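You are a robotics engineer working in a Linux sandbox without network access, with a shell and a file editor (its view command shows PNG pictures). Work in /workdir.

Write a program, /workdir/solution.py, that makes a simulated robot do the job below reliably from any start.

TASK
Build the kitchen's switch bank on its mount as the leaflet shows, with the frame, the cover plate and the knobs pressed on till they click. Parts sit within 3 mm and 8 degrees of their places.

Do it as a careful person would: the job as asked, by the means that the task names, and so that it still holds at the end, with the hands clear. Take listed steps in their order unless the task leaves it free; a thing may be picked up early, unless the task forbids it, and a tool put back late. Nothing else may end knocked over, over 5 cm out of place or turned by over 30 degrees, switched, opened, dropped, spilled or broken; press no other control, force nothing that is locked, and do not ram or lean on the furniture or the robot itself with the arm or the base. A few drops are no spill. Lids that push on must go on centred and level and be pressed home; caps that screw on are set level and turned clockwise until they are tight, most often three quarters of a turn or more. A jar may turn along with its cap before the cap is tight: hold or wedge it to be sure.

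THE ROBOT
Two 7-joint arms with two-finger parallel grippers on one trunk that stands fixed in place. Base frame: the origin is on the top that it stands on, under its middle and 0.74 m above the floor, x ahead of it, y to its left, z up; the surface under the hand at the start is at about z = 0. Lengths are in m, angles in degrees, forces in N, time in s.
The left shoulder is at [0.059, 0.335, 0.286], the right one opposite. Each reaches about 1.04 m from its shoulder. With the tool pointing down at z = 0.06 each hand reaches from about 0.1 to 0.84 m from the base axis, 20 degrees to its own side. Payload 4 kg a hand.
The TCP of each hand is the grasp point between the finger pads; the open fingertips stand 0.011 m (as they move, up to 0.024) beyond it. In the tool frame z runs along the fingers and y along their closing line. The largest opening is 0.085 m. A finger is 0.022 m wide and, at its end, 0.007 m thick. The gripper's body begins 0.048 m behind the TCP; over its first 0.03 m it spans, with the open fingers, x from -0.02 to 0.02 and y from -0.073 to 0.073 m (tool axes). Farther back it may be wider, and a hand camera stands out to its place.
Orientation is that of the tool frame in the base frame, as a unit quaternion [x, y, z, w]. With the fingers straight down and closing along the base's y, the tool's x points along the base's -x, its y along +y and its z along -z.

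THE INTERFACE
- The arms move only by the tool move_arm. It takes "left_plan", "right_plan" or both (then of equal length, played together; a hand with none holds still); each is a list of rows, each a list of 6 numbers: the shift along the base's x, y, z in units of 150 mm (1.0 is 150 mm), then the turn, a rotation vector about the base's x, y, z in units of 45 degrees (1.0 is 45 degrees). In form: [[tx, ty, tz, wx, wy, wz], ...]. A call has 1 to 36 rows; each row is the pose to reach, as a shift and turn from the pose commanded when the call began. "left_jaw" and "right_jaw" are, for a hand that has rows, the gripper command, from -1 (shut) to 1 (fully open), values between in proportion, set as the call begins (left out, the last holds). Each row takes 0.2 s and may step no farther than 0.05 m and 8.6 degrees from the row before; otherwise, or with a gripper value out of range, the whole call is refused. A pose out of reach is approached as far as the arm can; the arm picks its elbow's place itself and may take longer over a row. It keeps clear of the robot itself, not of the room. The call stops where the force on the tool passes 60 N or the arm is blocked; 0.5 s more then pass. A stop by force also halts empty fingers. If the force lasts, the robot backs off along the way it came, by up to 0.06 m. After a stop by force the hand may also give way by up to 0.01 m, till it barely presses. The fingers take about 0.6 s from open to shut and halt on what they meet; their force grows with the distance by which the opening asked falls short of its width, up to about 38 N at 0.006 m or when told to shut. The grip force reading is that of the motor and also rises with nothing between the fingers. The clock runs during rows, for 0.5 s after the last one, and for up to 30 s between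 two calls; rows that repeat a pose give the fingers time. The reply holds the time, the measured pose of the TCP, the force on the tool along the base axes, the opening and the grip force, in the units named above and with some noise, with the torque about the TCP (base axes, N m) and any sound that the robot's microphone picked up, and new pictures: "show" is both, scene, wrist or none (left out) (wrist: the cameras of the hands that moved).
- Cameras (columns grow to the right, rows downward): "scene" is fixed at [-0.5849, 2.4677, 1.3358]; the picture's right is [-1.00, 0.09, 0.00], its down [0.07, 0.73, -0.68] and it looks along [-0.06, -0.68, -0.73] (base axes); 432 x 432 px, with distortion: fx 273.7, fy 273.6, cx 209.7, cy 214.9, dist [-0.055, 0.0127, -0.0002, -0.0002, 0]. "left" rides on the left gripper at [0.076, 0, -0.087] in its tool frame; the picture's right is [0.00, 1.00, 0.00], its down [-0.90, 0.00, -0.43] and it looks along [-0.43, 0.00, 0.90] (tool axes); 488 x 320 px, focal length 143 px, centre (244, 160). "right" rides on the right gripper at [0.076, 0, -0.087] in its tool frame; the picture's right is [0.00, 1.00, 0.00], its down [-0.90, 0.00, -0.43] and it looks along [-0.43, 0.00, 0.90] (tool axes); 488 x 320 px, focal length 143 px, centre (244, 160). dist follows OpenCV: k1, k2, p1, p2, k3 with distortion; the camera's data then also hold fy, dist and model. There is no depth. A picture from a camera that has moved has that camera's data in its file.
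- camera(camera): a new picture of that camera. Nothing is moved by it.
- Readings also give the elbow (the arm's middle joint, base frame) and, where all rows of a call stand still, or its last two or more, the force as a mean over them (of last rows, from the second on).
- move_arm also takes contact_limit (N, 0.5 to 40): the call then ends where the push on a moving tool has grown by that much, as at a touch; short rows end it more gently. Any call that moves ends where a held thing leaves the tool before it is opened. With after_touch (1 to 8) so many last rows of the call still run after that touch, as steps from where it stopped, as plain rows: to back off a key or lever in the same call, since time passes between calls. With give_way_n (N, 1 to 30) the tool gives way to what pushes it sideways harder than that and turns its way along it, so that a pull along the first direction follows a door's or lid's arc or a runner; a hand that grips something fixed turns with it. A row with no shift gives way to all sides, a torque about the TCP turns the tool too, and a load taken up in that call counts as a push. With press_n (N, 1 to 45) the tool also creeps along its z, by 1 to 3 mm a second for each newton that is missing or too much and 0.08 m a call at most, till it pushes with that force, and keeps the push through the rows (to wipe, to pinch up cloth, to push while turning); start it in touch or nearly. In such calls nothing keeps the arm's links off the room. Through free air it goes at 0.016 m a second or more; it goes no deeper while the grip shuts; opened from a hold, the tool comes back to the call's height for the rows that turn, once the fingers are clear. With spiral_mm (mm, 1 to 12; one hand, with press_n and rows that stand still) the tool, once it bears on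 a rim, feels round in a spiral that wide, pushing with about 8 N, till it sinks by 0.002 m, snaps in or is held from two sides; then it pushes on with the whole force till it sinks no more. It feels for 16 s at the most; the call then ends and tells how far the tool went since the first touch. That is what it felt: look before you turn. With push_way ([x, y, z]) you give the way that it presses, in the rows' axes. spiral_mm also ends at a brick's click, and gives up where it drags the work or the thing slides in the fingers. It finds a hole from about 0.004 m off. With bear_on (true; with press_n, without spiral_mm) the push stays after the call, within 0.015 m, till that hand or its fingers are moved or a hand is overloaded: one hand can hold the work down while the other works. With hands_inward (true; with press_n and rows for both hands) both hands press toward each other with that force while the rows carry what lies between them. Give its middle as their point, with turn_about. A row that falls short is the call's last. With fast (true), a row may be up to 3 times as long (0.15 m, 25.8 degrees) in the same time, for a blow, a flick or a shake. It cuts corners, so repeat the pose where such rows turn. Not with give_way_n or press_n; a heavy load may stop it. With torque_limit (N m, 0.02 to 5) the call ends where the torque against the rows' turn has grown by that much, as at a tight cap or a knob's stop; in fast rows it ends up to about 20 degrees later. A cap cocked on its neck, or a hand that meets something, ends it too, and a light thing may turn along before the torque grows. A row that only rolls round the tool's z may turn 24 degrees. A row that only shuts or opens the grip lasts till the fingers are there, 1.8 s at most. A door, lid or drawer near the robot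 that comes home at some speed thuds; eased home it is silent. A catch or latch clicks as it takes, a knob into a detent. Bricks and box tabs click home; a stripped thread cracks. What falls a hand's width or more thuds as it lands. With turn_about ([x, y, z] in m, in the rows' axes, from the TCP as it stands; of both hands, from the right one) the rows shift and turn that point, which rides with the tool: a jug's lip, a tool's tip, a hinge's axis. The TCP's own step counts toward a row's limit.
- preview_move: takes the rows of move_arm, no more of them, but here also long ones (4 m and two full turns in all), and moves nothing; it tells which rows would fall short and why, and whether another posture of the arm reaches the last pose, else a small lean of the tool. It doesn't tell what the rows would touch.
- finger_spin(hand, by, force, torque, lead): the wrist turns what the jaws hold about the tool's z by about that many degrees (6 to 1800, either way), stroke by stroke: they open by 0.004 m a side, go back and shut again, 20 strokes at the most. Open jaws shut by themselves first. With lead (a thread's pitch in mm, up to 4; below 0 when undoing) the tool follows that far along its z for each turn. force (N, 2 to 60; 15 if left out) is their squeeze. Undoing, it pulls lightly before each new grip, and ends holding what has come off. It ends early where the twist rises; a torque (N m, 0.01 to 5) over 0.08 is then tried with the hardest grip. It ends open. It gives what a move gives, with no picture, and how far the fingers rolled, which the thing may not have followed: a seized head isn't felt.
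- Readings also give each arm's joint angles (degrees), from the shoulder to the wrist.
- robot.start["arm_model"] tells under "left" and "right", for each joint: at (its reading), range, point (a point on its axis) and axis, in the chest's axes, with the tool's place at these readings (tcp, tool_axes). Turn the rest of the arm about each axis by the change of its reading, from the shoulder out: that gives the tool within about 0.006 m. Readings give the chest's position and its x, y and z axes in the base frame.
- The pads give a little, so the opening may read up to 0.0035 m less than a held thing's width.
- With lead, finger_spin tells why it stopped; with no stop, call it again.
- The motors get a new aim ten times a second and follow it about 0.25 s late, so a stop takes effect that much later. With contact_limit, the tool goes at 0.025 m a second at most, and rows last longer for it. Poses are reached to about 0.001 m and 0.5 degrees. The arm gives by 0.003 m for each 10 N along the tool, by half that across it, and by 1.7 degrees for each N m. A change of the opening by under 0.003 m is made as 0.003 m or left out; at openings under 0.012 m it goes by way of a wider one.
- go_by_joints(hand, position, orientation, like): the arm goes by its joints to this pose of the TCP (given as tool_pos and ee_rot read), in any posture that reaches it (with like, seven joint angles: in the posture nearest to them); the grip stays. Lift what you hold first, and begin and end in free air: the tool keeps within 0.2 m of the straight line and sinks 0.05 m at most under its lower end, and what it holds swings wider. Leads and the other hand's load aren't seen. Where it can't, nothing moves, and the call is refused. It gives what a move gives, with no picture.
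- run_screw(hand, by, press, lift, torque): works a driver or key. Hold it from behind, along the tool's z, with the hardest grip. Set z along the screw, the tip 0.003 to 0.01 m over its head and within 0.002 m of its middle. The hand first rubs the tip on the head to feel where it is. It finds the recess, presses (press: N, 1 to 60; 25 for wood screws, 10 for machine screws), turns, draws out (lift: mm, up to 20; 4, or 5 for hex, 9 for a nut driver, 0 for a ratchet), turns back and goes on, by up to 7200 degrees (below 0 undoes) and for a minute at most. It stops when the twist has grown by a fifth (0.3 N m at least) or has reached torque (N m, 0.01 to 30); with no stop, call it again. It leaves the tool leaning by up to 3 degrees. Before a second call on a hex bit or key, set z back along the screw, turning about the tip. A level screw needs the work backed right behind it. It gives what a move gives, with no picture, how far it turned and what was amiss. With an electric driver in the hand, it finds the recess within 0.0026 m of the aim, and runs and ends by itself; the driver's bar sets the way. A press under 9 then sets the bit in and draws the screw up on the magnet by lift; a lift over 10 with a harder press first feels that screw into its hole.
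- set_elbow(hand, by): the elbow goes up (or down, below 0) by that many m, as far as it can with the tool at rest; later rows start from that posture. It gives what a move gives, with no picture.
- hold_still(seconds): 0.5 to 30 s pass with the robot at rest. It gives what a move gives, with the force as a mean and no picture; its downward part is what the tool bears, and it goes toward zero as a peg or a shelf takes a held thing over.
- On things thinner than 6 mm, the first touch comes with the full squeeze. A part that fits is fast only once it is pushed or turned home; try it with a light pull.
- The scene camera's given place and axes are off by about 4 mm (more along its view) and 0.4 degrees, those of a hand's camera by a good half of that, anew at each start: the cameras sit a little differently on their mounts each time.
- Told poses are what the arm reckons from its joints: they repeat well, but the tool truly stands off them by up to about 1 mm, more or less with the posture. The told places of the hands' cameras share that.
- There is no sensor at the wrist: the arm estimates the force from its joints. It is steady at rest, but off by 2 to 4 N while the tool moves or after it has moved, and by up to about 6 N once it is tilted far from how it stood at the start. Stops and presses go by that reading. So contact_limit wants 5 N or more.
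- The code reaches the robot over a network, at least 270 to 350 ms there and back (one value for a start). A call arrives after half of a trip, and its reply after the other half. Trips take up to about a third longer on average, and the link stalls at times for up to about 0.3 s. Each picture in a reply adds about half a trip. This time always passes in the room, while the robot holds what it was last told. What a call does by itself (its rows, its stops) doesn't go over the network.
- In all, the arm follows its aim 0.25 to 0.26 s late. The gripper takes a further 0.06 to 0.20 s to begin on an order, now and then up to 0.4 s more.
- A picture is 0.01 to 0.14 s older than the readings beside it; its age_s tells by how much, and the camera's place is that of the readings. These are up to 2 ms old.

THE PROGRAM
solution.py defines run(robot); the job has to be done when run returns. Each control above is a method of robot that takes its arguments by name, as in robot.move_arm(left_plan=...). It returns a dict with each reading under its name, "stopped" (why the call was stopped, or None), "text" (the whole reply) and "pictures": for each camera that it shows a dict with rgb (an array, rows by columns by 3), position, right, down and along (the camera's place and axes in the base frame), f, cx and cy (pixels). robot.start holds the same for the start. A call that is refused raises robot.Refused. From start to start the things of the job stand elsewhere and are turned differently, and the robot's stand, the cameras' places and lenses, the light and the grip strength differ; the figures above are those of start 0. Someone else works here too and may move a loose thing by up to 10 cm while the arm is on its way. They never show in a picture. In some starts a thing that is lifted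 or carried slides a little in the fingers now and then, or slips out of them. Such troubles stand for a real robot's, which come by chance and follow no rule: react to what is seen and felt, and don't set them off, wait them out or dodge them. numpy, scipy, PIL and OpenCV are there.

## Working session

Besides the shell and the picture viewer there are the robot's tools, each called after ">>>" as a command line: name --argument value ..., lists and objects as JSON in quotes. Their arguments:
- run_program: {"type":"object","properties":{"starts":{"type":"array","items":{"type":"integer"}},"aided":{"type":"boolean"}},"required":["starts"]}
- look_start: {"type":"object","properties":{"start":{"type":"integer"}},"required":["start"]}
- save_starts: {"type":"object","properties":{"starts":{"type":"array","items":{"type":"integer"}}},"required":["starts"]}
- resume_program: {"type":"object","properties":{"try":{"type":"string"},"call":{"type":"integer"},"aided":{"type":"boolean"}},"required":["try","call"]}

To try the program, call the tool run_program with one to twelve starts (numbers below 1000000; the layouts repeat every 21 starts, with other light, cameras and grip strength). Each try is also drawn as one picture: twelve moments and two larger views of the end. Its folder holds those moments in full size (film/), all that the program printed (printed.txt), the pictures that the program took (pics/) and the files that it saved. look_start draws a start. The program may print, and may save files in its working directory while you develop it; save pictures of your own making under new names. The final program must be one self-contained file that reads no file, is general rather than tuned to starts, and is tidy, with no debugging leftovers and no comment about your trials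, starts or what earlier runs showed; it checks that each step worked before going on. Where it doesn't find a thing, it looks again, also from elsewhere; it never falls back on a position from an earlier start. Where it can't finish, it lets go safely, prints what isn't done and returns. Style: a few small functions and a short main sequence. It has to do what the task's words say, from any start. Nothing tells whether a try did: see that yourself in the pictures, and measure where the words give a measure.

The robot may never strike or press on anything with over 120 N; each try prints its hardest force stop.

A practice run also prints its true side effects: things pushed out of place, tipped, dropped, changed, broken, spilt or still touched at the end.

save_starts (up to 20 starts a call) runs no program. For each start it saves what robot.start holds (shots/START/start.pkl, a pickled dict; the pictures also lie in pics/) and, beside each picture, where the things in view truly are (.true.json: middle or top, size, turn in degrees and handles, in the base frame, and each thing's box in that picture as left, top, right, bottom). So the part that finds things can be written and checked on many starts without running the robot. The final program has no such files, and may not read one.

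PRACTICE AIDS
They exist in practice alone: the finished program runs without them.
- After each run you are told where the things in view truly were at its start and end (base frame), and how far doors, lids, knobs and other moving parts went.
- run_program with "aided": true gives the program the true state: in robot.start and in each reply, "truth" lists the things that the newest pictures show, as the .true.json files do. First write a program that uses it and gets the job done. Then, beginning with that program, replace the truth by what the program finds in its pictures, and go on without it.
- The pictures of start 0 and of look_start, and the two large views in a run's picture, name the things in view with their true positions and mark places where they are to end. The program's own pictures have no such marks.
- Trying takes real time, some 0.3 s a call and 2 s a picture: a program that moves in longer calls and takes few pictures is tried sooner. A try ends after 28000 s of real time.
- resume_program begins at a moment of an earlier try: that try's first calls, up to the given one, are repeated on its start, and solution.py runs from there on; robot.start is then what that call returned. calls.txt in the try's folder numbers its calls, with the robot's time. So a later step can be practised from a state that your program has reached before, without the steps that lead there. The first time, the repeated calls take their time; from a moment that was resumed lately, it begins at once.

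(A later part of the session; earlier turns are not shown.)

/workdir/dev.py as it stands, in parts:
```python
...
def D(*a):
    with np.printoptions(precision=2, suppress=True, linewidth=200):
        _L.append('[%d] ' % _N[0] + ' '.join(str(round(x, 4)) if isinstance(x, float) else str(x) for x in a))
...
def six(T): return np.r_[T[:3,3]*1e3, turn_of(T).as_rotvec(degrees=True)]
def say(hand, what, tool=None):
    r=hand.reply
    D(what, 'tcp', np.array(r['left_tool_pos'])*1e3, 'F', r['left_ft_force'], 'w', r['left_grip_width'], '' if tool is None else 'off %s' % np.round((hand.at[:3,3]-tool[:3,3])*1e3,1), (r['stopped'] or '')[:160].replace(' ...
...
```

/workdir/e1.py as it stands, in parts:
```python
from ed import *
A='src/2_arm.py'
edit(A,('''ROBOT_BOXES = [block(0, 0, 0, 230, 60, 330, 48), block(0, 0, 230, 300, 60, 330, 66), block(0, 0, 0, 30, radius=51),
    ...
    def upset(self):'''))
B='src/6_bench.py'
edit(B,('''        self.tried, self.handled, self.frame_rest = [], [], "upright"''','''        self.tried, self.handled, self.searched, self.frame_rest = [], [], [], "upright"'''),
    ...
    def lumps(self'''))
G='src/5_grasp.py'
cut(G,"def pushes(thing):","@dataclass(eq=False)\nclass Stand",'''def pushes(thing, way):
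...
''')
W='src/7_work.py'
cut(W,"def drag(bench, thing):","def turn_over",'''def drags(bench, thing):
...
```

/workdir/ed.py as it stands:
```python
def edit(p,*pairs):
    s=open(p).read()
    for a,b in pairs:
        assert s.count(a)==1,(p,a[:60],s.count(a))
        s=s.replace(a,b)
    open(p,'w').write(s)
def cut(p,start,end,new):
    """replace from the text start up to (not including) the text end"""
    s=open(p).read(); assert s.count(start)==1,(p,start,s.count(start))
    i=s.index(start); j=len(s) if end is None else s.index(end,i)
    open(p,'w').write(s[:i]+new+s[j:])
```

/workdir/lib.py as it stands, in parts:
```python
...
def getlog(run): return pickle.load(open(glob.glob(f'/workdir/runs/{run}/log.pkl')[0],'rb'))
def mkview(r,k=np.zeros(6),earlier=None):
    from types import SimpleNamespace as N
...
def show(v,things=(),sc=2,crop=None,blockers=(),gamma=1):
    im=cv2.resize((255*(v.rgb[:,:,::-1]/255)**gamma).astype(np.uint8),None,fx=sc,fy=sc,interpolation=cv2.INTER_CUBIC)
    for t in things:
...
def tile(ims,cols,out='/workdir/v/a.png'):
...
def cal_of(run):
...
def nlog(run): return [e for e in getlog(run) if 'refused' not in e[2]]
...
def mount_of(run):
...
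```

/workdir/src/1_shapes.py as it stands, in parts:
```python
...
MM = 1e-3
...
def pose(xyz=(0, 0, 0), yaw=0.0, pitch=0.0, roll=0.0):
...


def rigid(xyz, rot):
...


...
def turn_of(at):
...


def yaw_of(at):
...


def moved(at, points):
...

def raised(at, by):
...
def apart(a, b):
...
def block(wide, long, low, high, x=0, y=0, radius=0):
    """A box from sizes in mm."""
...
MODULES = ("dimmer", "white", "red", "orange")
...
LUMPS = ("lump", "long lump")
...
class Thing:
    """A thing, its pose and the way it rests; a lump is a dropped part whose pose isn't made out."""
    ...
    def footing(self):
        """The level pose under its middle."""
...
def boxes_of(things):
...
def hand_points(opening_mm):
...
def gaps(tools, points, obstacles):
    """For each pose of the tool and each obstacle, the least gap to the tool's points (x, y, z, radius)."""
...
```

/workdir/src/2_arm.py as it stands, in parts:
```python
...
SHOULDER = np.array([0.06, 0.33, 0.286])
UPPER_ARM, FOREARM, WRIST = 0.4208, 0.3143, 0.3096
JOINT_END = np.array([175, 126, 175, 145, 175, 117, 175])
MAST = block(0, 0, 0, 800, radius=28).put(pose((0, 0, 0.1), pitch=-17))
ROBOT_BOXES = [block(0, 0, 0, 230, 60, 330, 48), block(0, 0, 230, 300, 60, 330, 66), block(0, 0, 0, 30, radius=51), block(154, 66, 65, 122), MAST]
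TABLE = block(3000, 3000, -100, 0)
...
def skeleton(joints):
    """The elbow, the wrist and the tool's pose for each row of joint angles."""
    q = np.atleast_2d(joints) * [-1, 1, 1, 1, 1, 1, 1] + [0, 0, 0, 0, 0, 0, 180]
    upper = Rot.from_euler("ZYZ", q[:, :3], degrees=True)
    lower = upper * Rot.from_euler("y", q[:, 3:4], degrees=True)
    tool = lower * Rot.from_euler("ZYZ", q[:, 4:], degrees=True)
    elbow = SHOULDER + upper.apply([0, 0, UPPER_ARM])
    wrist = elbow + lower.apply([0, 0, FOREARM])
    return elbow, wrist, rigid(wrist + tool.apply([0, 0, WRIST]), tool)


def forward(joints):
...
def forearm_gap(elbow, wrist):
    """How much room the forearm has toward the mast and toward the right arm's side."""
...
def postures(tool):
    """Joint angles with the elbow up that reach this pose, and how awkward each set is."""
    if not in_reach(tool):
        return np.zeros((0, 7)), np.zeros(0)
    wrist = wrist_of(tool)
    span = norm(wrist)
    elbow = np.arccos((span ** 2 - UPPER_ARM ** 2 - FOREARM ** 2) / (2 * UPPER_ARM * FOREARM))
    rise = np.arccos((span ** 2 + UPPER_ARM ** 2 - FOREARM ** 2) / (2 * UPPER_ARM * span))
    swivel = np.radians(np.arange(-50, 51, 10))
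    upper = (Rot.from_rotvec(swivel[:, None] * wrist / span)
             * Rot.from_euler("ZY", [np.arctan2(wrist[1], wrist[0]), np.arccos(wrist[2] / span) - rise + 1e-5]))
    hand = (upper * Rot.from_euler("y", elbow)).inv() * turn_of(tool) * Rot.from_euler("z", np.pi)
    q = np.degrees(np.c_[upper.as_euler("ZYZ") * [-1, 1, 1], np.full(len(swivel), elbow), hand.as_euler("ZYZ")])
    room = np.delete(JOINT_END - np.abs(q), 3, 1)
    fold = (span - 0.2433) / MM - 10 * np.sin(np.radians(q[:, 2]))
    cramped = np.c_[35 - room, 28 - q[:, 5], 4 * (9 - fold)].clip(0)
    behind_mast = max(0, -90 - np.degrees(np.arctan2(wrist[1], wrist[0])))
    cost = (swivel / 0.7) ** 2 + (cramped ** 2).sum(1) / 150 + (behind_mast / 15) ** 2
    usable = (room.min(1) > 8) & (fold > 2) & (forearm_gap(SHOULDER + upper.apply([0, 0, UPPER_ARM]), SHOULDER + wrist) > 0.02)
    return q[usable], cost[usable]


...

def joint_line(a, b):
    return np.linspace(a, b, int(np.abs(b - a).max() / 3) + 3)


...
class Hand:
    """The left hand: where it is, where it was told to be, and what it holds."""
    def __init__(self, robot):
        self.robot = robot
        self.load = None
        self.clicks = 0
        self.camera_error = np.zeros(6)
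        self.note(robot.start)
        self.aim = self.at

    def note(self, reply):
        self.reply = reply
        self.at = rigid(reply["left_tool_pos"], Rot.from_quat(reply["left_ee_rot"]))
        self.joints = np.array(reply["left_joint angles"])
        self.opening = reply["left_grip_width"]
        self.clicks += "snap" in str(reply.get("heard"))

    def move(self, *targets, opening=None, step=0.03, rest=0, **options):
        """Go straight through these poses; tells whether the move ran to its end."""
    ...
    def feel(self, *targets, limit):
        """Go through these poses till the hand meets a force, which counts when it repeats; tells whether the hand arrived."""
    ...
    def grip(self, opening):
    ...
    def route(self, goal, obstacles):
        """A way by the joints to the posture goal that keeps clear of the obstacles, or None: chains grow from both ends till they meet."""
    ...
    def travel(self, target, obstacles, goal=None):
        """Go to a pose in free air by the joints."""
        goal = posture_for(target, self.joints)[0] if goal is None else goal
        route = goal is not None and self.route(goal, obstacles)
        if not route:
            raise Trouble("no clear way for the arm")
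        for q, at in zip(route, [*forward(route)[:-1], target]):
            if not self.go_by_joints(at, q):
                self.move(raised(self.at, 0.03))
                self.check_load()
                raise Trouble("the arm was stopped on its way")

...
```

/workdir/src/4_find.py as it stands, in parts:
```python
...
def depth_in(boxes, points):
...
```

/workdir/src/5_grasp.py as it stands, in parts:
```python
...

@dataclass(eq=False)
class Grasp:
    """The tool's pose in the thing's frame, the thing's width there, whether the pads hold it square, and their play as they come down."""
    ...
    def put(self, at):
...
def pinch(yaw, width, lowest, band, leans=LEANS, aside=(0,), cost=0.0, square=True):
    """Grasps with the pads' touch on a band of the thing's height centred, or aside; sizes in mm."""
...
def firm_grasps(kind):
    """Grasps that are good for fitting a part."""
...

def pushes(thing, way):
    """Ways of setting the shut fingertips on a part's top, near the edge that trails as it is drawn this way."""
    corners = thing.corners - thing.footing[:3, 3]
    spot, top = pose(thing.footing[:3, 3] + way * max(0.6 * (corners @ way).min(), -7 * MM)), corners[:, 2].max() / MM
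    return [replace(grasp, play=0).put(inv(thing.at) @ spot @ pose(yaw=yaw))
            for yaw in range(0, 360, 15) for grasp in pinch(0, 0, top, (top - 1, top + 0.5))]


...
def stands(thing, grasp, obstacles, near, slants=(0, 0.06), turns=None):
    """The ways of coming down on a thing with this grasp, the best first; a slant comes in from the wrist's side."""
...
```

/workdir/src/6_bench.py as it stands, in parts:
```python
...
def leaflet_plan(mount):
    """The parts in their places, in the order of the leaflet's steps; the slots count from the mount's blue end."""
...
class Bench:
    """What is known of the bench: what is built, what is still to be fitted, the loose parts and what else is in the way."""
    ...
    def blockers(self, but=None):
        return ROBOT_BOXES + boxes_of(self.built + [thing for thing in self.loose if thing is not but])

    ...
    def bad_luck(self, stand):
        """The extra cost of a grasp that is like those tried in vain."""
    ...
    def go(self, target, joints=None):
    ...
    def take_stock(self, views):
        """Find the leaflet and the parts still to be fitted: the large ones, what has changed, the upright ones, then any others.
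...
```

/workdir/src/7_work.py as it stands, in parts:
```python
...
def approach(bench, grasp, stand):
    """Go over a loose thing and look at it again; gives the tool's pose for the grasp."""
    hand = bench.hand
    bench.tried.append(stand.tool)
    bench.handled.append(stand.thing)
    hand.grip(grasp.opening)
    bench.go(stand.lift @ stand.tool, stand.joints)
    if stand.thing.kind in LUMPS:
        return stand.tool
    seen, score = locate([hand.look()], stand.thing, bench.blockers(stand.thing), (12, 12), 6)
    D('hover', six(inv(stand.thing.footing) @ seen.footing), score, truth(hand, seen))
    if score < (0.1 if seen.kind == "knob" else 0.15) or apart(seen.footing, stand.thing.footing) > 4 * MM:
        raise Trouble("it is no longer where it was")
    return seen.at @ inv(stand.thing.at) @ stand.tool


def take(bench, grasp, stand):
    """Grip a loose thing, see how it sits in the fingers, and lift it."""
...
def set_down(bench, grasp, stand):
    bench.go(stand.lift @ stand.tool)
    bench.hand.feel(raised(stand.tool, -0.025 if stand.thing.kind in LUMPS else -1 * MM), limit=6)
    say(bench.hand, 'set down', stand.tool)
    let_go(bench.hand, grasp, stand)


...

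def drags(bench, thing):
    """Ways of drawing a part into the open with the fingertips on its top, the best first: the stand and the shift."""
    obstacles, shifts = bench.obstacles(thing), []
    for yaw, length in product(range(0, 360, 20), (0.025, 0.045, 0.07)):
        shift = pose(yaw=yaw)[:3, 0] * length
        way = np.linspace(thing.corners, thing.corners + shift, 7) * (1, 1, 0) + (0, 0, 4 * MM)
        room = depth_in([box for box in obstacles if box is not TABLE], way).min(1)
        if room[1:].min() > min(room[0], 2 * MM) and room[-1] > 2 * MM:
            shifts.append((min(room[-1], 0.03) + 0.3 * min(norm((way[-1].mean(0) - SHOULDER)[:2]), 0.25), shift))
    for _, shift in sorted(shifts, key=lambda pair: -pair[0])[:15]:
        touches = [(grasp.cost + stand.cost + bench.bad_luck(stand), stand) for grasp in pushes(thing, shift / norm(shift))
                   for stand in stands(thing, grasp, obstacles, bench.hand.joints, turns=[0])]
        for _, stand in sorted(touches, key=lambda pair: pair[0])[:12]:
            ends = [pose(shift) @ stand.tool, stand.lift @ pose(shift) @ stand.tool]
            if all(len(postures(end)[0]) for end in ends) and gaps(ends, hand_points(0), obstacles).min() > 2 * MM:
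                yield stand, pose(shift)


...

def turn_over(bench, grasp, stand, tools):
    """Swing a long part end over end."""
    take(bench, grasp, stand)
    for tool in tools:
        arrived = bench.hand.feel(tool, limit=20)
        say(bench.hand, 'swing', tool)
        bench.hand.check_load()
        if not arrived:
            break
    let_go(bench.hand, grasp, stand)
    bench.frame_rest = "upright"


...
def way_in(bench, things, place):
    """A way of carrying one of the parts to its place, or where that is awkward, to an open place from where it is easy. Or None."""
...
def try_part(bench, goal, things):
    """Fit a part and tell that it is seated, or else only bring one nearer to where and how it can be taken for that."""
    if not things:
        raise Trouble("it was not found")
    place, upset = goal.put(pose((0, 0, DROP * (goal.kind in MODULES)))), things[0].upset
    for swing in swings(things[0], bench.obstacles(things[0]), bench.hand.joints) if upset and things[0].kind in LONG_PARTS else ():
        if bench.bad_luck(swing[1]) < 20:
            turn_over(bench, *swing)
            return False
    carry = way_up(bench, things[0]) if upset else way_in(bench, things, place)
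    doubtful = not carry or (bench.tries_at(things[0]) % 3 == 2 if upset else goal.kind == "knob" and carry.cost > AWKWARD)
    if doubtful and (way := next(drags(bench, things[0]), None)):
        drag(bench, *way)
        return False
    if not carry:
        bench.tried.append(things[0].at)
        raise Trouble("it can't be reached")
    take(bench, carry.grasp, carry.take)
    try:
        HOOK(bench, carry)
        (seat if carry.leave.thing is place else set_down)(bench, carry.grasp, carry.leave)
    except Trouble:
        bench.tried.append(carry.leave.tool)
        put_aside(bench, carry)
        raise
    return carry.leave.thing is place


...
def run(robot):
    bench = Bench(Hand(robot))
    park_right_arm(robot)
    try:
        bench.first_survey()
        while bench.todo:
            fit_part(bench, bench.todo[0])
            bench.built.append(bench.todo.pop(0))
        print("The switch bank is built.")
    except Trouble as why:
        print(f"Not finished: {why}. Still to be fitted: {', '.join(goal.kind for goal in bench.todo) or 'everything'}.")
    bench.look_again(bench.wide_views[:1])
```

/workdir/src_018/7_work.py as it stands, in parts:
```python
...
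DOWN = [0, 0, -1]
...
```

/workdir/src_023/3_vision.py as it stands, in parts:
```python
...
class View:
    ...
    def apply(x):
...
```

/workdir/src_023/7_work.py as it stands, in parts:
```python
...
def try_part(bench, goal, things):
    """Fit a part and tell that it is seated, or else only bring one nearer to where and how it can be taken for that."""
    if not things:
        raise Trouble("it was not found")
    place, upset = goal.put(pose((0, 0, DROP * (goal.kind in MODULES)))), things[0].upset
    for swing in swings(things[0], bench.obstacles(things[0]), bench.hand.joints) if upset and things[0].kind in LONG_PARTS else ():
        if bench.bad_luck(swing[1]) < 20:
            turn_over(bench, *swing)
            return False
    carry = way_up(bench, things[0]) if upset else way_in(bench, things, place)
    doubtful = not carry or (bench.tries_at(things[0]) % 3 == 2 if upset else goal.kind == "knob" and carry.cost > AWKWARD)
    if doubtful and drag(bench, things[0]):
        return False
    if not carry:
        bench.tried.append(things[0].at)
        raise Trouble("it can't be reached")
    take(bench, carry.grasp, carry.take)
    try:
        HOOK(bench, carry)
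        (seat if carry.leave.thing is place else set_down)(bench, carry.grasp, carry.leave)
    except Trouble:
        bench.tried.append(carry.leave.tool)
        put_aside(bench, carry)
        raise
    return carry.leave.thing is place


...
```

```bash
cd /workdir; cat > t_fk.py <<'E'
from lib import *
Q=[];P=[];O=[]
for run in ('023_start9','023_start4','022_start16','021_start44'):
    for e in nlog(run)[::3]: r=e[2]; Q.append(r['left_joint angles']); P.append(r['left_tool_pos']); O.append(r['left_ee_rot'])
Q=np.array(Q);P=np.array(P); T=forward(Q); res=P-T[:,:3,3]; print(len(Q),'err mm',np.percentile(norm(res,axis=1),[50,90,100])*1e3,'deg',np.degrees(np.percentile((Rot.from_quat(O)*turn_of(T).inv()).magnitude(),[50,90,100])))
q=Q*[-1,1,1,1,1,1,1]+[0,0,0,0,0,0,180]
R1=Rot.from_euler('z',q[:,:1],degrees=True); up=Rot.from_euler('ZYZ',q[:,:3],degrees=True); lo=up*Rot.from_euler('y',q[:,3:4],degrees=True); R5=lo*Rot.from_euler('z',q[:,4:5],degrees=True)
F={'x':[1,0,0],'y':[0,1,0],'z':[0,0,1]}; F={k:np.tile(v,(len(Q),1)) for k,v in F.items()}
F.update(s_y=R1.apply([0,1,0]),u_z=up.apply([0,0,1]),u_y=up.apply([0,1,0]),l_z=lo.apply([0,0,1]),w_y=R5.apply([0,1,0]),t_z=T[:,:3,2])
A=np.stack([v.ravel() for v in F.values()],1); x=np.linalg.lstsq(A,res.ravel(),rcond=None)[0]; print(dict(zip(F,(x*1e3).round(1).tolist())))
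print(np.percentile(norm(res-(A@x).reshape(-1,3),axis=1),[50,90,100])*1e3)
E
OMP_NUM_THREADS=1 python t_fk.py
```

```text
1496 err mm [ 7.22 12.83 23.89] deg [0.1  0.16 0.24]
{'x': -0.0, 'y': 0.0, 'z': -0.2, 's_y': 11.8, 'u_z': -0.0, 'u_y': -12.8, 'l_z': 0.1, 'w_y': -0.4, 't_z': -0.1}
[0.42 0.71 1.41]
```

```bash
cd /workdir; python - <<'E'
from ed import *
A='src/2_arm.py'
edit(A,('''    elbow = SHOULDER + upper.apply([0, 0, UPPER_ARM])
''','''    elbow = SHOULDER + Rot.from_euler("z", q[:, :1], degrees=True).apply([0, SIDESTEPS[0], 0]) + upper.apply([0, SIDESTEPS[1], UPPER_ARM])
'''),
('''JOINT_END =''','''SIDESTEPS = 0.0118, -0.0128
JOINT_END ='''),
('''    """Joint angles with the elbow up that reach this pose, and how awkward each set is."""''','''    """Joint angles with the elbow up that reach this pose but for the links' sidesteps, and how awkward each set is."""'''),
('''def joint_line(a, b):''','''def refined(q, tool):
    """The joint angles next to q that reach the pose exactly."""
    return least_squares(lambda x: np.r_[(forward(x)[0] - tool).ravel() / MM, (x - q) / 10], q).x


def joint_line(a, b):'''),
('self.route(goal, obstacles)','self.route(refined(goal, target), obstacles)'))
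edit('src/7_work.py',('''    bench.go(stand.lift @ stand.tool)
    bench.hand.feel(raised(stand.tool, -0.025''','''    bench.go(stand.lift @ stand.tool, stand.joints)
    bench.hand.feel(raised(stand.tool, -0.025'''),
('''    bench.go(stand.lift @ stand.tool)
    hand.feel(raised(line_up''','''    bench.go(stand.lift @ stand.tool, stand.joints)
    hand.feel(raised(line_up'''))
E
python - <<'E' | cut -c1-250
from lib import *
import time
for run,n,k in (('023_start9',858,8),('015_start2',526,6)):
    log=nlog(run); M=mount_of(run); built=[Thing('mount',M)]+leaflet_plan(M)[:k]
    a=np.array(log[n-1][2]['left_joint angles']); b=np.array(log[n][1]['like']); got=np.array(log[n][2]['left_joint angles'])
    tg=rigid(log[n][1]['position'],Rot.from_quat(log[n][1]['orientation'])); t0=time.time(); b2=refined(b,tg); print(time.time()-t0,b.round(1),b2.round(1),got)
    T=forward(joint_line(a,b2)); P=hand_points(round(log[n-1][2]['left_grip_width']*1e3))
    print((gaps(T,P,boxes_of(built)).min(1)*1e3).round()[::2]); print((gaps(T,P,ROBOT_BOXES).min(1)*1e3).round()[::2])
E
```

```text
0.005240678787231445 [ -87.4   21.3   56.3  138.3  -16.7   45.4 -146.3] [ -86.4   19.4   57.8  139.7  -14.7   45.2 -147.2] [ -84.2   20.1   60.8  139.8  -15.9   45.5 -145.2]
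[ 22.  22.  22.  25.  29.  36.  39.  43.  51.  61.  74.  89. 105. 122. 141. 159. 176. 194. 211. 228.]
[45. 44. 43. 42. 42. 41. 40. 39. 38. 37. 36. 35. 34. 32. 32. 31. 30. 29. 29. 28.]
0.0036172866821289062 [ 33.4  49.3  -2.8 119.7   4.9  72.9  -0.2] [ 33.3  49.3  -2.7 119.7   5.   72.9  -0.1] [ 24.1  43.4 -35.1 122.3  24.1  62.2  63.8]
[20. 14. 10.  2. -2. -4. -1.  2.  2.  2.  1.  1.  1.  0. -4. -2. -3. -1.  3.  6. 11. 16. 14. 16. 16. 16.]
[133. 134. 131. 126. 121. 115. 111. 109. 109. 104.  94.  85.  76.  68.  61.  55.  50.  46.  43.  39.  35.  32.  30.  30.  31.  33.]
```

```bash
cd /workdir; cat > t_ref6.py <<'E'
from lib import *
rows=[];seen=set()
for d in sorted(glob.glob('runs/02*/log.pkl')+glob.glob('runs/015*/log.pkl')):
    run=d.split('/')[1]; n=0
    for name,kw,r in getlog(run):
        if name=='go_by_joints':
            ref='refused' in r; b=np.array(kw['like']); key=(tuple((q/6).round()),tuple((b/6).round()),ref)
            if key not in seen:
                seen.add(key); tg=rigid(kw['position'],Rot.from_quat(kw['orientation']))
                b=refined(b,tg) if ref or r.get('stopped') else np.array(r['left_joint angles'])
                line=joint_line(q,b); e,wr,T=skeleton(line); P=hand_points(round(w*1e3)); g=gaps(T,P,ROBOT_BOXES[:2])
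                W=moved(T,P[:,:3]); u=(e-SHOULDER)/norm(e-SHOULDER,axis=1,keepdims=True); s=((W-SHOULDER)*u[:,None]).sum(-1).clip(0,.42)
                up=(norm(W-SHOULDER-s[...,None]*u[:,None],axis=-1)-P[:,3]).min()
                rows.append((ref,g.min(),g[-1].min(),up,forearm_gap(e,wr).min(),gaps(T,P,ROBOT_BOXES[2:]).min(),np.abs(b-q).max(),line[:,3].max(),T[:,2,3].min(),run,n,q,b))
        if 'refused' not in r: n+=1; q=np.array(r['left_joint angles']); w=r['left_grip_width']
pickle.dump(rows,open('ref6.pk','wb'))
A=np.array([r[1:9] for r in rows if not r[0] and r[4]>0],float); R=[r for r in rows if r[0] and r[4]>0]
print(len(A),len(R)); print(np.percentile(A[:,:5],[0,.2,1,3,10],axis=0)*1e3)
for r in R: print(r[9][4:],r[10],(np.array(r[1:6])*1e3).round(),round(r[7]),round(r[8]*1e3),r[11].round().astype(int),r[12].round().astype(int))
E
OMP_NUM_THREADS=1 timeout 570 python t_ref6.py | cut -c1-200 | head -60
```

```text
6124 32
[[ -9.3    4.3   51.11   0.48  -9.47]
 [  5.84  11.16  70.32   3.57  12.68]
 [ 15.34  20.93  83.04  29.57  17.69]
 [ 23.21  32.99  91.69  71.    36.7 ]
 [ 37.88  50.   110.55 183.83  50.  ]]
start14 377 [  0.   0. 140. 301.  50.] 133 85 [ -5  42 -68 130  43  61 144] [ 10  41 -11 133  14  57   3]
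start14 379 [  7.   7.  99. 409.  50.] 138 84 [  26   38   52  132  -11   63 -139] [  26   44   46  138  -15   50 -138]
start14 415 [  6.   6.  99. 407.  50.] 138 84 [  27   38   53  132  -11   62 -139] [  26   44   46  138  -15   50 -138]
start14 525 [  6.   6. 100. 413.  50.] 138 84 [  27   41   50  136  -13   54 -137] [  26   44   46  138  -15   50 -138]
start14 707 [ -0.  -0. 139. 304.  50.] 133 85 [ -6  42 -68 130  43  61 145] [  9  41 -11 133  14  57   3]
start7 315 [ 50.  50. 167. 525.  50.] 138 101 [ -12   40   48  138   21   35 -133] [-65  35   0 121  46  56  27]
start7 316 [ 50.  50. 168. 501.  50.] 138 94 [  -9   34   53  138   22   40 -131] [-65  37   0 124  50  52  22]
start7 1003 [  7.   7. 106. 106.  43.] 132 65 [ 47  46 -44 130  26  54 141] [-66  47 -28 132  18  59 147]
start7 1039 [  5.   5. 102. 572.  50.] 134 85 [ -30   46   46  132  -22   67 -145] [ -33   48   42  134  -22   61 -145]
start7 1074 [  1.   1. 102.  87.  38.] 134 65 [ 50  47 -45 130  25  53 138] [-84  43 -30 134  15  54 136]
start7 1107 [  1.   1. 100. 105.  42.] 135 65 [ 47  46 -44 130  26  54 141] [-58  49 -42 135  30  60 146]
start7 1140 [  9.   9. 131.  92.  39.] 130 65 [ 49  46 -45 130  26  53 139] [-82  63 -33 121  18  73 138]
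start7 1173 [  6.   6. 106.  98.  39.] 131 65 [ 48  46 -44 130  26  54 140] [-73  51 -40 131  25  62 136]
start7 1209 [  6.   6. 116. 613.  50.] 126 83 [ -41   60   48  124  -26   80 -141] [ -43   61   46  126  -27   75 -140]
start7 1246 [  5.   5.  90. 542.  50.] 135 86 [ -54   32   38  127  -14   75 -146] [ -60   43   30  135  -20   58 -140]
start7 1281 [  1.   1. 102.  93.  39.] 134 65 [ 49  46 -45 130  26  53 139] [-84  43 -30 134  15  54 136]
start11 610 [ 50.  50. 172. 467.  50.] 137 103 [  15   46   64  137   25   29 -124] [-41  33   0 105  20  66  29]
start11 611 [ 50.  50. 174. 443.  50.] 136 105 [  20   41   70  136   26   34 -120] [-40  36   0 106  20  64  27]
start11 612 [111. 227. 164. 382.  50.] 139 95 [  33   33   82  139   30   42 -119] [-40  37   0 110  22  60  24]
start11 1492 [ 50.  50. 144. 407.  50.] 142 84 [  4  33   1 142  82  39   8] [   5   42   30  119   31   49 -139]
start11 1922 [ 80. 135. 152. 258.  27.] 140 82 [ 23  52 -41 122   8  59 140] [ 22  35   0 140 -64  47  -4]
start12 640 [ 50.  50. 236. 309.  50.] 116 85 [  8  41   0 110  31  62  22] [  51   39   32  116   27   55 -136]
start12 1431 [ 50.  50. 266.  17.  50.] 82 244 [ 69  40 -62  82  49  85  86] [100  42 -28  61  25  94  20]
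start12 2879 [ 50.  50. 264.   5. 141.] 73 96 [ 44  55 -27  72  -6  69 123] [ 60  51 -26  73  -6  61 123]
start4 946 [  4.   4. 102. 287.  94.] 139 79 [  57   41   46  128  -37   94 -162] [  17   58   35  139  -39   67 -146]
start4 1411 [ 47. 230. 144. 475.  50.] 137 87 [-107   31    2  137  -20   51   -4] [-135   50  -27  105  -19   62  140]
start6 1354 [  3.   3.  85. 521.  50.] 135 82 [ -12   38   53  129  -12   73 -148] [ -15   48   42  135  -22   59 -144]
start6 1414 [  4.   4.  92. 558.  50.] 136 92 [ -74   50   56  124  -19   82 -139] [ -58   56   51  136  -32   71 -139]
start6 1492 [  3.   3.  83. 586.  50.] 132 92 [ -30   51   57  129  -26   82 -142] [ -33   56   51  132  -29   71 -139]
start6 1780 [  5.   5. 103. 413.  50.] 131 90 [  28   48   41  127   -5   70 -146] [  31   56   37  131  -10   60 -146]
start9 271 [ 50.  50. 144.  62.  26.] 138 106 [ 101   48   57  118  -26   82 -149] [ 44  26  22 138 -65  58 -15]
start9 272 [ 50.  50. 135.  61.  22.] 139 103 [ 103   45   60  117  -25   86 -150] [ 44  31  19 139 -68  55  -8]
```

```bash
cd /workdir; python - <<'E' | cut -c1-250
from lib import *
run='023_start9'; log=nlog(run); M=mount_of(run); k=cal_of(run)
for n in (855,856,857,858):
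    r=log[n][2]; T=rigid(r['left_tool_pos'],Rot.from_quat(r['left_ee_rot'])); print(n,turn_of(T).as_euler('ZYX',degrees=True),r['left_ft_force'],r['left_torque'],r['left_grip_width'])
ims=[show(mkview(log[n][2],k),sc=1) for n in (857,860)]
tile(ims,2)
E
```

```text
855 [-166.1   -34.08 -179.09] [0.1, -2.2, -2.2] [0.11, 0.39, -0.32] 0.0851
856 [-165.08  -35.23 -179.92] [2.7, -1.1, -1.1] [0.04, 0.53, 0.0] 0.0851
857 [-164.95  -35.12 -179.94] [2.8, -1.7, -1.1] [0.11, 0.54, -0.05] 0.0851
858 [-56.25 -15.18 179.38] [2.3, -0.2, -1.1] [-0.04, 0.45, -0.09] 0.0851
```

View /workdir/v/a.png

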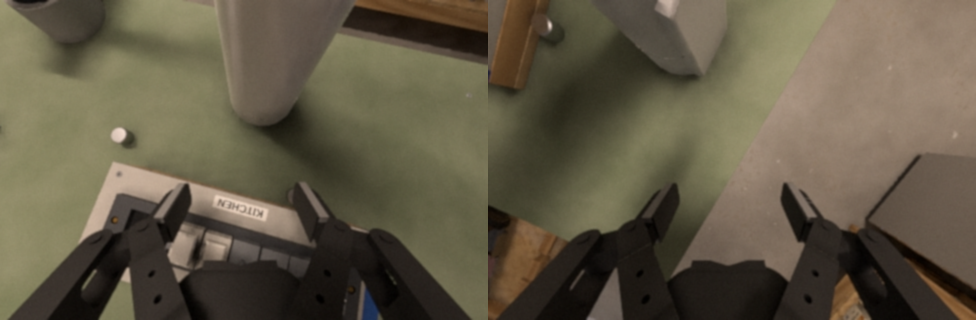

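```bash
cd /workdir; cat > e2.py <<'E'
from ed import *
A='src/2_arm.py'
edit(A,('block(0, 0, 0, 230, 60, 330, 48)','block(0, 0, 0, 230, 60, 330, 53)'),
('''        self.clicks = 0
''','''        self.clicks = self.pops = 0
'''),
('''        self.clicks += "snap" in str(reply.get("heard"))
''','''        self.clicks += "snap" in str(reply.get("heard"))
        self.pops += "pop" in str(reply.get("heard"))
'''))
edit('src/6_bench.py',('boxes_of(self.built + [thing for thing in self.loose if thing is not but])','boxes_of(thing for thing in self.built + self.loose if thing is not but)'))
cut('src/5_grasp.py',"def pushes(thing, way):","@dataclass(eq=False)\nclass Stand",'''def pushes(thing, way=np.zeros(3), width=0, yaws=range(0, 360, 15)):
    """Ways of setting the fingertips on a part's top, so many mm apart, and near the edge that trails if it is drawn some way."""
    corners = thing.corners - thing.footing[:3, 3]
    spot, top = pose(thing.footing[:3, 3] + way * max(0.6 * (corners @ way).min(), -7 * MM)), corners[:, 2].max() / MM
    return [replace(grasp, play=0).put(inv(thing.at) @ spot @ pose(yaw=yaw)) for yaw in yaws for grasp in pinch(0, width, top, (top - 1, top + 0.5))]


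''')
W='src/7_work.py'
cut(W,"def drags(bench, thing):","def turn_over",'''def ranked(bench, thing, grasps):
    """Each of the grasps that is possible on a thing, with its best stand, the best first."""
    obstacles = bench.obstacles(thing)
    pairs = [(grasp, stand) for grasp in grasps for stand in stands(thing, grasp, obstacles, bench.hand.joints, turns=[0])]
    return sorted(pairs, key=lambda pair: pair[0].cost + pair[1].cost + bench.bad_luck(pair[1]))


def push(bench, grasp, stand, force, shift=np.eye(4)):
    """Set the fingertips on a thing's top, press, and draw them along by the shift; gives how much lower than expected they met it."""
    hand, slack = bench.hand, 0.015 if stand.thing.kind in LUMPS else 0.006
    hand.grip(grasp.width)
    bench.go(stand.lift @ stand.tool, stand.joints)
    hand.feel(raised(stand.tool, -slack), limit=6)
    say(hand, 'touch', stand.tool)
    lower = stand.tool[2, 3] - hand.at[2, 3]
    if hand.reply["stopped"] and apart(hand.at, stand.tool) < slack + 1 * MM:
        hand.move(shift @ hand.at, step=0.003, rest=10 * (force > 10), press_n=force, push_way=DOWN)
        say(hand, 'dragged', stand.tool)
    hand.move(stand.lift @ hand.at)
    return lower


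def press_again(bench):
    """After a pop, press on all that had clicked; a knob that is not felt is to be fitted anew."""
    bench.hand.pops = 0
    for thing in [thing for thing in bench.built[1:] if thing.kind not in MODULES]:
        for grasp, stand in ranked(bench, thing, pushes(thing, width=37, yaws=(90, -90)) if thing.long else pushes(thing))[:1]:
            D('== again', thing.kind)
            with suppress(Trouble):
                if push(bench, grasp, stand, 35) > 3 * MM and thing.kind == "knob":
                    bench.built.remove(thing)
                    bench.todo.append(thing)


def drag(bench, thing):
    """Draw a part that the fingers can't get round into the open, with the fingertips on its top; tells whether there was a way."""
    obstacles, shifts = bench.obstacles(thing), []
    for yaw, length in product(range(0, 360, 20), (0.025, 0.045, 0.07)):
        shift = pose(yaw=yaw)[:3, 0] * length
        way = np.linspace(thing.corners, thing.corners + shift, 7) * (1, 1, 0) + (0, 0, 4 * MM)
        room = depth_in([box for box in obstacles if box is not TABLE], way).min(1)
        if room[1:].min() > min(room[0], 2 * MM) and room[-1] > 2 * MM:
            shifts.append((min(room[-1], 0.03) + 0.3 * min(norm((way[-1].mean(0) - SHOULDER)[:2]), 0.25), shift))
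    for _, shift in sorted(shifts, key=lambda pair: -pair[0])[:15]:
        for grasp, stand in ranked(bench, thing, pushes(thing, shift / norm(shift)))[:12]:
            ends = [pose(shift) @ stand.tool, stand.lift @ pose(shift) @ stand.tool]
            if all(len(postures(end)[0]) for end in ends) and gaps(ends, hand_points(0), obstacles).min() > 2 * MM:
                D('== drag', thing.kind, six(thing.footing), shift[:2], 'lean', np.degrees(np.arcsin(stand.tool[2, 0])), yaw_of(stand.tool))
                bench.tried.append(stand.tool)
                bench.handled.append(thing)
                push(bench, grasp, stand, 8, pose(shift))
                return True
    return False


''')
edit(W,('''    if doubtful and (way := next(drags(bench, things[0]), None)):
        drag(bench, *way)
        return False
''','''    if doubtful and drag(bench, things[0]):
        return False
'''),
('''            bench.built.append(bench.todo.pop(0))
''','''            bench.built.append(bench.todo.pop(0))
            AFTER(bench)
            if bench.hand.pops:
                press_again(bench)
'''))
E
python e2.py; echo "def AFTER(bench): pass" >> dev.py; cat strip.py; cat > exp_pop.py <<'E'

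def AFTER(bench):
    """practice only: pull the cover (or the last knob) off its click once"""
    hand, last = bench.hand, bench.built[-1]
    which = int(abs(bench.mount[1, 3]) * 1e4) % 2
    if len(bench.built) != (13 if which else 11) or getattr(bench, 'popped', 0): return
    bench.popped = 1
    thing = bench.built[12] if which else bench.built[10]
    grasp, stand = ranked(bench, thing, [g.put(pose(yaw=y)) for g in firm_grasps(thing.kind) for y in ((0, 45, 90, 135, 180, 225, 270, 315) if which else (0,))])[0]
    hand.grip(grasp.opening); bench.go(stand.lift @ stand.tool, stand.joints); hand.feel(stand.tool, limit=8); hand.grip(0)
    for k in range(12):
        hand.move(raised(hand.aim, 0.001)); say(hand, 'pull')
        if hand.pops: break
    hand.grip(grasp.opening); hand.move(stand.lift @ stand.tool)
    D('POPPED', thing.kind, hand.pops)
E
./mk.sh exp_pop.py
```

```text
"""build the clean solution.py from src/*.py"""
import glob,re,ast,py_compile
text=''.join(open(f).read() for f in sorted(glob.glob('src/*.py')))
out=[l for l in text.split('\n') if not re.match(r'\s*(D|say|SC|HOOK)\(',l)]
text='\n'.join(out)
# unused 'share' results
for a,b in []: assert a in text; text=text.replace(a,b)
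text=re.sub(r'\n{4,}','\n\n\n',text)
open('solution.py','w').write(text); py_compile.compile('solution.py',doraise=True)
for w in ('D(','say(','truth','six(inv','HOOK','SC('):
    for l in text.split('\n'):
        if re.search(r'(?<![A-Za-z_])'+re.escape(w),l): print('LEFT',l[:150])
print(len(text.split('\n')),'lines')
```

```bash
cd /workdir; sed -i 's/rest=10 \* (force > 10), /rest=10, /' src/7_work.py; sed -i 's/(D|say|SC|HOOK)/(D|say|SC|HOOK|AFTER)/' strip.py; ./mk.sh exp_pop.py
```

```text
(no output)
```

>>> run_program --starts '[4,11,25]' --aided true

```text
start 4: the program ran to its end; ended at 3202 s after 997 calls; force stops 0; side effects: none; picture: runs/024_start4/film.png
truly, at the start (base frame, m): dimmer module middle [0.015, 0.572, 0.022], turned -76.0 degrees; dimmer module middle [0.104, 0.632, 0.022], turned -51.0 degrees; dimmer module middle [0.105, 0.699, 0.022], turned 173.0 degrees; dimmer module middle [0.2, 0.677, 0.022], turned 57.0 degrees; white switch middle [0.386, 0.709, 0.019], turned -104.0 degrees; white switch middle [0.241, 0.757, 0.019], turned -159.0 degrees; red switch middle [0.307, 0.691, 0.019], turned -127.0 degrees; orange indicator middle [0.441, 0.744, 0.019], turned -169.0 degrees; grid frame middle [0.295, 0.414, 0.004], turned 92.0 degrees; cover plate middle [0.39, 0.465, 0.01], turned -93.0 degrees; dimmer knob middle [0.277, 0.219, 0.007], turned -151.0 degrees; dimmer knob middle [0.186, 0.32, 0.007], turned -170.0 degrees; dimmer knob middle [0.14, 0.234, 0.007], turned 37.0 degrees; dimmer knob middle [0.142, 0.415, 0.007], turned -134.0 degrees; wing nut middle [0.335, 0.025, 0.01], turned -90.0 degrees; wing nut middle [0.335, 0.095, 0.01], turned -90.0 degrees
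truly, at the end (base frame, m): white switch middle [0.205, 0.476, 0.045], turned 90.0 degrees; orange indicator middle [0.205, 0.399, 0.045], turned 91.0 degrees; cover plate middle [0.205, 0.49, 0.05], turned -90.0 degrees; dimmer knob middle [0.205, 0.582, 0.069], turned -60.0 degrees; dimmer knob middle [0.204, 0.528, 0.069], turned -1.0 degrees; dimmer knob middle [0.206, 0.555, 0.069], turned 175.0 degrees; dimmer knob middle [0.142, 0.415, 0.007], turned -134.0 degrees; clamp block middle [0.376, -0.407, 0.027], turned 0.0 degrees; clamp block middle [0.376, -0.345, 0.027], turned 0.0 degrees; end board middle [0.23, -0.396, 0.028], turned 0.0 degrees; end board middle [0.23, -0.354, 0.028], turned 0.0 degrees; long board middle [0.367, -0.165, 0.031], turned -90.0 degrees; long board middle [0.407, -0.165, 0.031], turned -90.0 degrees; long board middle [0.447, -0.165, 0.031], turned -90.0 degrees; mould leaflet middle [0.574, -0.165, 0.133], turned -90.0 degrees
dimmer: it is no longer where it was
knob: it can't be reached
knob: it can't be reached
knob: it can't be reached
knob: it can't be reached
knob: it can't be reached
knob: it can't be reached
knob: it can't be reached
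knob: it can't be reached
knob: it can't be reached
knob: it can't be reached
knob: it can't be reached
knob: it can't be reached
knob: it can't be reached
knob: it can't be reached
knob: it can't be reached
knob: it can't be reached
knob: it can't be reached
knob: it can't be reached
knob: it can't be reached
knob: it can't be reached
Not finished: the knob could not be fitted. Still to be fitted: knob.

start 11: the program ran to its end; ended at 1308 s after 502 calls; force stops 0; side effects: none; picture: runs/024_start11/film.png
truly, at the start (base frame, m): dimmer module middle [0.168, 0.551, 0.022], turned 114.0 degrees; dimmer module middle [0.371, 0.499, 0.022], turned 58.0 degrees; dimmer module middle [0.318, 0.623, 0.022], turned 156.0 degrees; white switch middle [0.271, 0.52, 0.019], turned -105.0 degrees; white switch middle [0.11, 0.514, 0.019], turned 144.0 degrees; red switch middle [0.403, 0.58, 0.019], turned 126.0 degrees; orange indicator middle [0.45, 0.357, 0.019], turned -3.0 degrees; grid frame middle [0.321, 0.291, 0.004], turned 92.0 degrees; cover plate middle [0.397, 0.337, 0.01], turned -90.0 degrees; dimmer knob middle [0.235, 0.098, 0.007], turned -133.0 degrees; dimmer knob middle [0.271, 0.468, 0.007], turned 5.0 degrees; dimmer knob middle [0.375, 0.123, 0.007], turned 95.0 degrees; wing nut middle [0.335, -0.055, 0.01], turned -90.0 degrees; wing nut middle [0.335, -0.125, 0.01], turned -90.0 degrees; blue dentil mould middle [0.215, -0.043, 0.01], turned 0.0 degrees; pink bead mould middle [0.215, -0.123, 0.01], turned 0.0 degrees
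truly, at the end (base frame, m): white switch middle [0.205, 0.327, 0.045], turned -90.0 degrees; white switch middle [0.206, 0.3, 0.045], turned -90.0 degrees; red switch middle [0.205, 0.275, 0.045], turned 90.0 degrees; orange indicator middle [0.205, 0.249, 0.045], turned 90.0 degrees; cover plate middle [0.205, 0.34, 0.05], turned -90.0 degrees; dimmer knob middle [0.204, 0.432, 0.069], turned 158.0 degrees; clamp block middle [0.376, -0.495, 0.027], turned 0.0 degrees; long board middle [0.367, -0.315, 0.031], turned -90.0 degrees; long board middle [0.407, -0.315, 0.031], turned -90.0 degrees; clamp block middle [0.376, -0.557, 0.027], turned 0.0 degrees; long board middle [0.447, -0.315, 0.031], turned -90.0 degrees; mould leaflet middle [0.574, -0.315, 0.133], turned -90.0 degrees; end board middle [0.23, -0.504, 0.028], turned 0.0 degrees; end board middle [0.23, -0.546, 0.028], turned 0.0 degrees; mould base middle [0.232, -0.315, 0.044], turned -90.0 degrees
dimmer: it is no longer where it was
The switch bank is built.

start 25: the program ran to its end; ended at 3764 s after 1168 calls; force stops 0; side effects: none; picture: runs/024_start25/film.png
truly, at the start (base frame, m): dimmer module middle [0.015, 0.572, 0.022], turned -76.0 degrees; dimmer module middle [0.104, 0.632, 0.022], turned -51.0 degrees; dimmer module middle [0.105, 0.699, 0.022], turned 173.0 degrees; dimmer module middle [0.2, 0.677, 0.022], turned 57.0 degrees; white switch middle [0.386, 0.709, 0.019], turned -104.0 degrees; white switch middle [0.241, 0.757, 0.019], turned -159.0 degrees; red switch middle [0.307, 0.691, 0.019], turned -127.0 degrees; orange indicator middle [0.441, 0.744, 0.019], turned -169.0 degrees; grid frame middle [0.295, 0.414, 0.004], turned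 92.0 degrees; cover plate middle [0.39, 0.465, 0.01], turned -93.0 degrees; dimmer knob middle [0.277, 0.219, 0.007], turned -151.0 degrees; dimmer knob middle [0.186, 0.32, 0.007], turned -170.0 degrees; dimmer knob middle [0.142, 0.415, 0.007], turned -134.0 degrees; wing nut middle [0.335, 0.025, 0.01], turned -90.0 degrees; wing nut middle [0.335, 0.095, 0.01], turned -90.0 degrees; pink bead mould middle [0.215, 0.027, 0.01], turned 0.0 degrees
truly, at the end (base frame, m): white switch middle [0.205, 0.477, 0.045], turned 90.0 degrees; orange indicator middle [0.205, 0.399, 0.045], turned 90.0 degrees; cover plate middle [0.205, 0.49, 0.05], turned -90.0 degrees; dimmer knob middle [0.205, 0.581, 0.069], turned -60.0 degrees; dimmer knob middle [0.205, 0.529, 0.069], turned 29.0 degrees; dimmer knob middle [0.205, 0.555, 0.069], turned 177.0 degrees; dimmer knob middle [0.142, 0.415, 0.007], turned -134.0 degrees; clamp block middle [0.376, -0.407, 0.027], turned 0.0 degrees; clamp block middle [0.376, -0.345, 0.027], turned 0.0 degrees; end board middle [0.23, -0.396, 0.028], turned 0.0 degrees; end board middle [0.23, -0.354, 0.028], turned 0.0 degrees; long board middle [0.367, -0.165, 0.031], turned -90.0 degrees; long board middle [0.407, -0.165, 0.031], turned -90.0 degrees; long board middle [0.447, -0.165, 0.031], turned -90.0 degrees; mould leaflet middle [0.574, -0.165, 0.133], turned -90.0 degrees
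dimmer: it is no longer where it was
dimmer: it is no longer where it was
red: it slipped out of the fingers
cover: it slipped out of the fingers
knob: it is no longer where it was
knob: it can't be reached
knob: it can't be reached
knob: it can't be reached
knob: it can't be reached
knob: it can't be reached
knob: it can't be reached
knob: it can't be reached
knob: it can't be reached
knob: it can't be reached
knob: it can't be reached
knob: it can't be reached
knob: it can't be reached
knob: it can't be reached
knob: it can't be reached
knob: it can't be reached
knob: it can't be reached
knob: it can't be reached
knob: it can't be reached
knob: it can't be reached
knob: it can't be reached
Not finished: the knob could not be fitted. Still to be fitted: knob.
```

```bash
cd /workdir; python tl.py 024_start11 300 600 touch dragged POPPED pull 2>/dev/null | cut -c1-170 | tail -22; python tl.py 024_start4 300 480 touch dragged POPPED pull 2>/dev/null | cut -c1-170 | tail -22; cat t_plan.py | head -20 | cut -c1-200
```

```text
[305] == red upright [402.3 580.1 -0. -0. -0. 125.8] width 0.032 lean 30.0 cost 1.2992
[331] == orange upright [449.7 357.9 0. -0. -0. -3.26] width 0.032 lean 24.0 cost 4.111
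[359] == cover upright [397.1 338.0 -0. 0. -0. 0.07] width 0.057 lean 41.9 cost 1.3902
[388] pull tcp [205.3 346.4 65.9] F [-5.0, 3.6, 1.4] w 0.0571
[389] pull tcp [205.1 346.2 68. ] F [-2.4, 0.5, -1.8] w 0.0569 pop
[391] POPPED cover 1
[391] == again cover
[395] touch tcp [205.1 348.4 86.1] F [-2.5, 1.9, 0.3] w 0.0377 off [-0.2 0.3 0.9] row 1 (left hand): F was asked; the commanded pose now lies on the row's line, as far al
[396] dragged tcp [204.1 348.3 84.2] F [0.1, 4.1, 36.8] w 0.0341 off [-1.2 0.2 -1. ] snap
[397] == knob upright [375.4 124.3 -0. 0. -0. 0. ] width 0.021 lean 18.0 cost 3.4049
[421] == knob upright [235.5 98.8 -0. 0. -0. 0. ] width 0.021 lean 18.0 cost 3.6812
[445] == knob upright [118.6 148.5 -0. 0. -0. 0. ] width 0.021 lean 24.0 cost 4.2036
[470] == knob upright [270.7 468.2 -0. 0. -0. 0. ] width 0.021 lean 30.0 cost 6.8959
[311] == knob upright [277.3 218.5 -0. 0. 0. 0. ] width 0.021 lean 18.0 cost 3.5817
[335] == knob upright [139.8 233.6 -0. -0. 0. -0. ] width 0.021 lean 24.0 cost 4.6118
[365] pull tcp [205.5 558.9 91.1] F [0.9, 0.4, 0.3] w 0.0207
[366] pull tcp [205.5 558.8 91.1] F [0.8, 1.1, -4.9] w 0.0207
[367] pull tcp [205.4 558.7 91.1] F [1.2, 1.8, -8.6] w 0.0207
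[368] pull tcp [205.6 558.2 95.3] F [1.5, -2.0, -0.6] w 0.0207 pop
[370] POPPED knob 1
[370] == again cover
[374] touch tcp [205.8 484.3 86.3] F [-0.3, -0.6, 3.1] w 0.0376 off [ 0.4 -0. 0.7] row 1 (left hand): F was asked; the commanded pose now lies on the row's line, as far a
[375] dragged tcp [206.3 484.6 84.3] F [0.6, -3.0, 38.4] w 0.0352 off [ 0.9 0.3 -1.3] snap
[376] == again knob
[380] touch tcp [206.2 578.2 101.8] F [-0.7, 0.0, 1.5] w 0.0 off [0.1 0.3 0.1] row 1 (left hand): F was asked; the commanded pose now lies on the row's line, as far along
[381] dragged tcp [206.5 578.3 101.2] F [-1.6, -4.0, 35.6] w 0.0 off [ 0.4 0.4 -0.5]
[382] == again knob
[386] touch tcp [206.1 552.2 101.7] F [1.5, 1.5, 2.3] w 0.0 off [-0. 0.3 0. ] row 1 (left hand): F was asked; the commanded pose now lies on the row's line, as far along 
[387] dragged tcp [206.2 552.5 101.4] F [0.2, -2.2, 35.3] w 0.0 off [ 0.1 0.6 -0.3]
[388] == knob upright [186.4 318.9 0. -0. -0. 0. ] width 0.021 lean 36.0 cost 5.9797
[415] TROUBLE it can't be reached
[439] found +leaflet(452,462,-3) knob(142,415,-0) -
[439] TROUBLE it can't be reached
[464] found + -
[464] TROUBLE it can't be reached
from lib import *
import time,sys
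def scene_of(s):
    log=survey_log(s); T=all_truth(log)
    import re
    txt=open(f'/workdir/runs/{7 if s<10 else 8:03d}_start{s}/dev.txt').read()
    m=re.search(r'cal \[(.*?)\] \[(.*?)\] \[(.*?)\]',txt); k=np.r_[np.array(m[1].split(),float)*MM,np.radians(np.array(m[2].split(),float))]
    c=np.array(m[3].split(),float); mount=pose((round(c[0]/5)*.005,round(c[1]/10)*.01,0))
    things=[Thing(KIND[t['name']],pose((*t['centre'][:2],0),t['yaw']+(90 if KIND[t['name']] in('frame','cover') else 0))) for t in T if t['name'] in KIND]
    fixed=[]
    for t in T:
        if 'leaflet' in t['name']:
            fixed.append(Box(pose((*t['centre'][:2],0),t['yaw']+90)@pose((-0.193/2,0,0),pitch=-54)@pose((0.165,0,-0.05)),np.array([.165,.21,.05])))
        elif t['name'] not in KIND: fixed.append(Box(pose(t['centre'],t['yaw']),np.array(t['size'])/2))
    return log,k,mount,things,fixed
def goals(mount):
    y=(3.5-np.arange(8))*PITCH
    return [('frame',mount@pose((0,0,.04)))]+[(k,mount@pose((0,yy,.025),90)) for k,yy in zip(['dimmer']*4+['white']*2+['red','orange'],y)]+[('cover',mount@pose((0,0,.04)))]+[('knob',mount@pose((0,yy,.
if __name__=='__main__':
  for s in range(20):
```

```bash
cd /workdir; cat > t_k4.py <<'E'
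from lib import *
import lib,time,sys
class Fake:
    Refused=KeyError
    def __init__(s,r): s.start=r
def bench_at(run,n,k):
    log=nlog(run); M=mount_of(run); cal=cal_of(run); hand=Hand(Fake(log[n][2])); hand.camera_error=cal
    B=Bench(hand); B.mount=M; plan=leaflet_plan(M); B.built=[Thing('mount',M)]+plan[:k]; B.todo=plan[k:]
    V=[mkview(e[2],cal) for e in log[n-30:n+1] if 'left' in (e[2].get('pictures') or {})][-10:]
    d=lib.D; lib.D=lambda *a:None; B.take_stock(V); lib.D=d
    return B
if __name__=='__main__':
    B=bench_at('024_start4',439,13); th=B.loose[0]; print(th.kind,six(th.at))
    for r in (48,50,53):
        ROBOT_BOXES[0].radius=r*MM; t0=time.time()
        c=way_in(B,[th],B.todo[0]); print(r,c and (c.cost,np.degrees(np.arcsin(c.take.tool[2,0])),yaw_of(c.take.tool)),time.time()-t0)
        for a in (90,100,120,140,160,180):
            way=pose(yaw=a)[:3,0]; R=ranked(B,th,pushes(th,way)); print('  ',a,[(round(g.cost+s.cost),round(np.degrees(np.arcsin(s.tool[2,0]))),round(yaw_of(s.tool))) for g,s in R[:6]])
        R=ranked(B,th,pushes(th)); print('   mid',[(round(g.cost+s.cost),round(np.degrees(np.arcsin(s.tool[2,0]))),round(yaw_of(s.tool))) for g,s in R[:6]])
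E
OMP_NUM_THREADS=1 timeout 500 python t_k4.py | cut -c1-200
```

```text
knob [142.05 414.5   -0.     0.     0.    -0.  ]
48 None 8.38431191444397
   90 []
   100 []
   120 []
   140 []
   160 []
   180 []
   mid []
50 None 8.409671783447266
   90 []
   100 []
   120 []
   140 []
   160 []
   180 []
   mid []
53 None 8.31371784210205
   90 []
   100 []
   120 []
   140 []
   160 []
   180 []
   mid []
```

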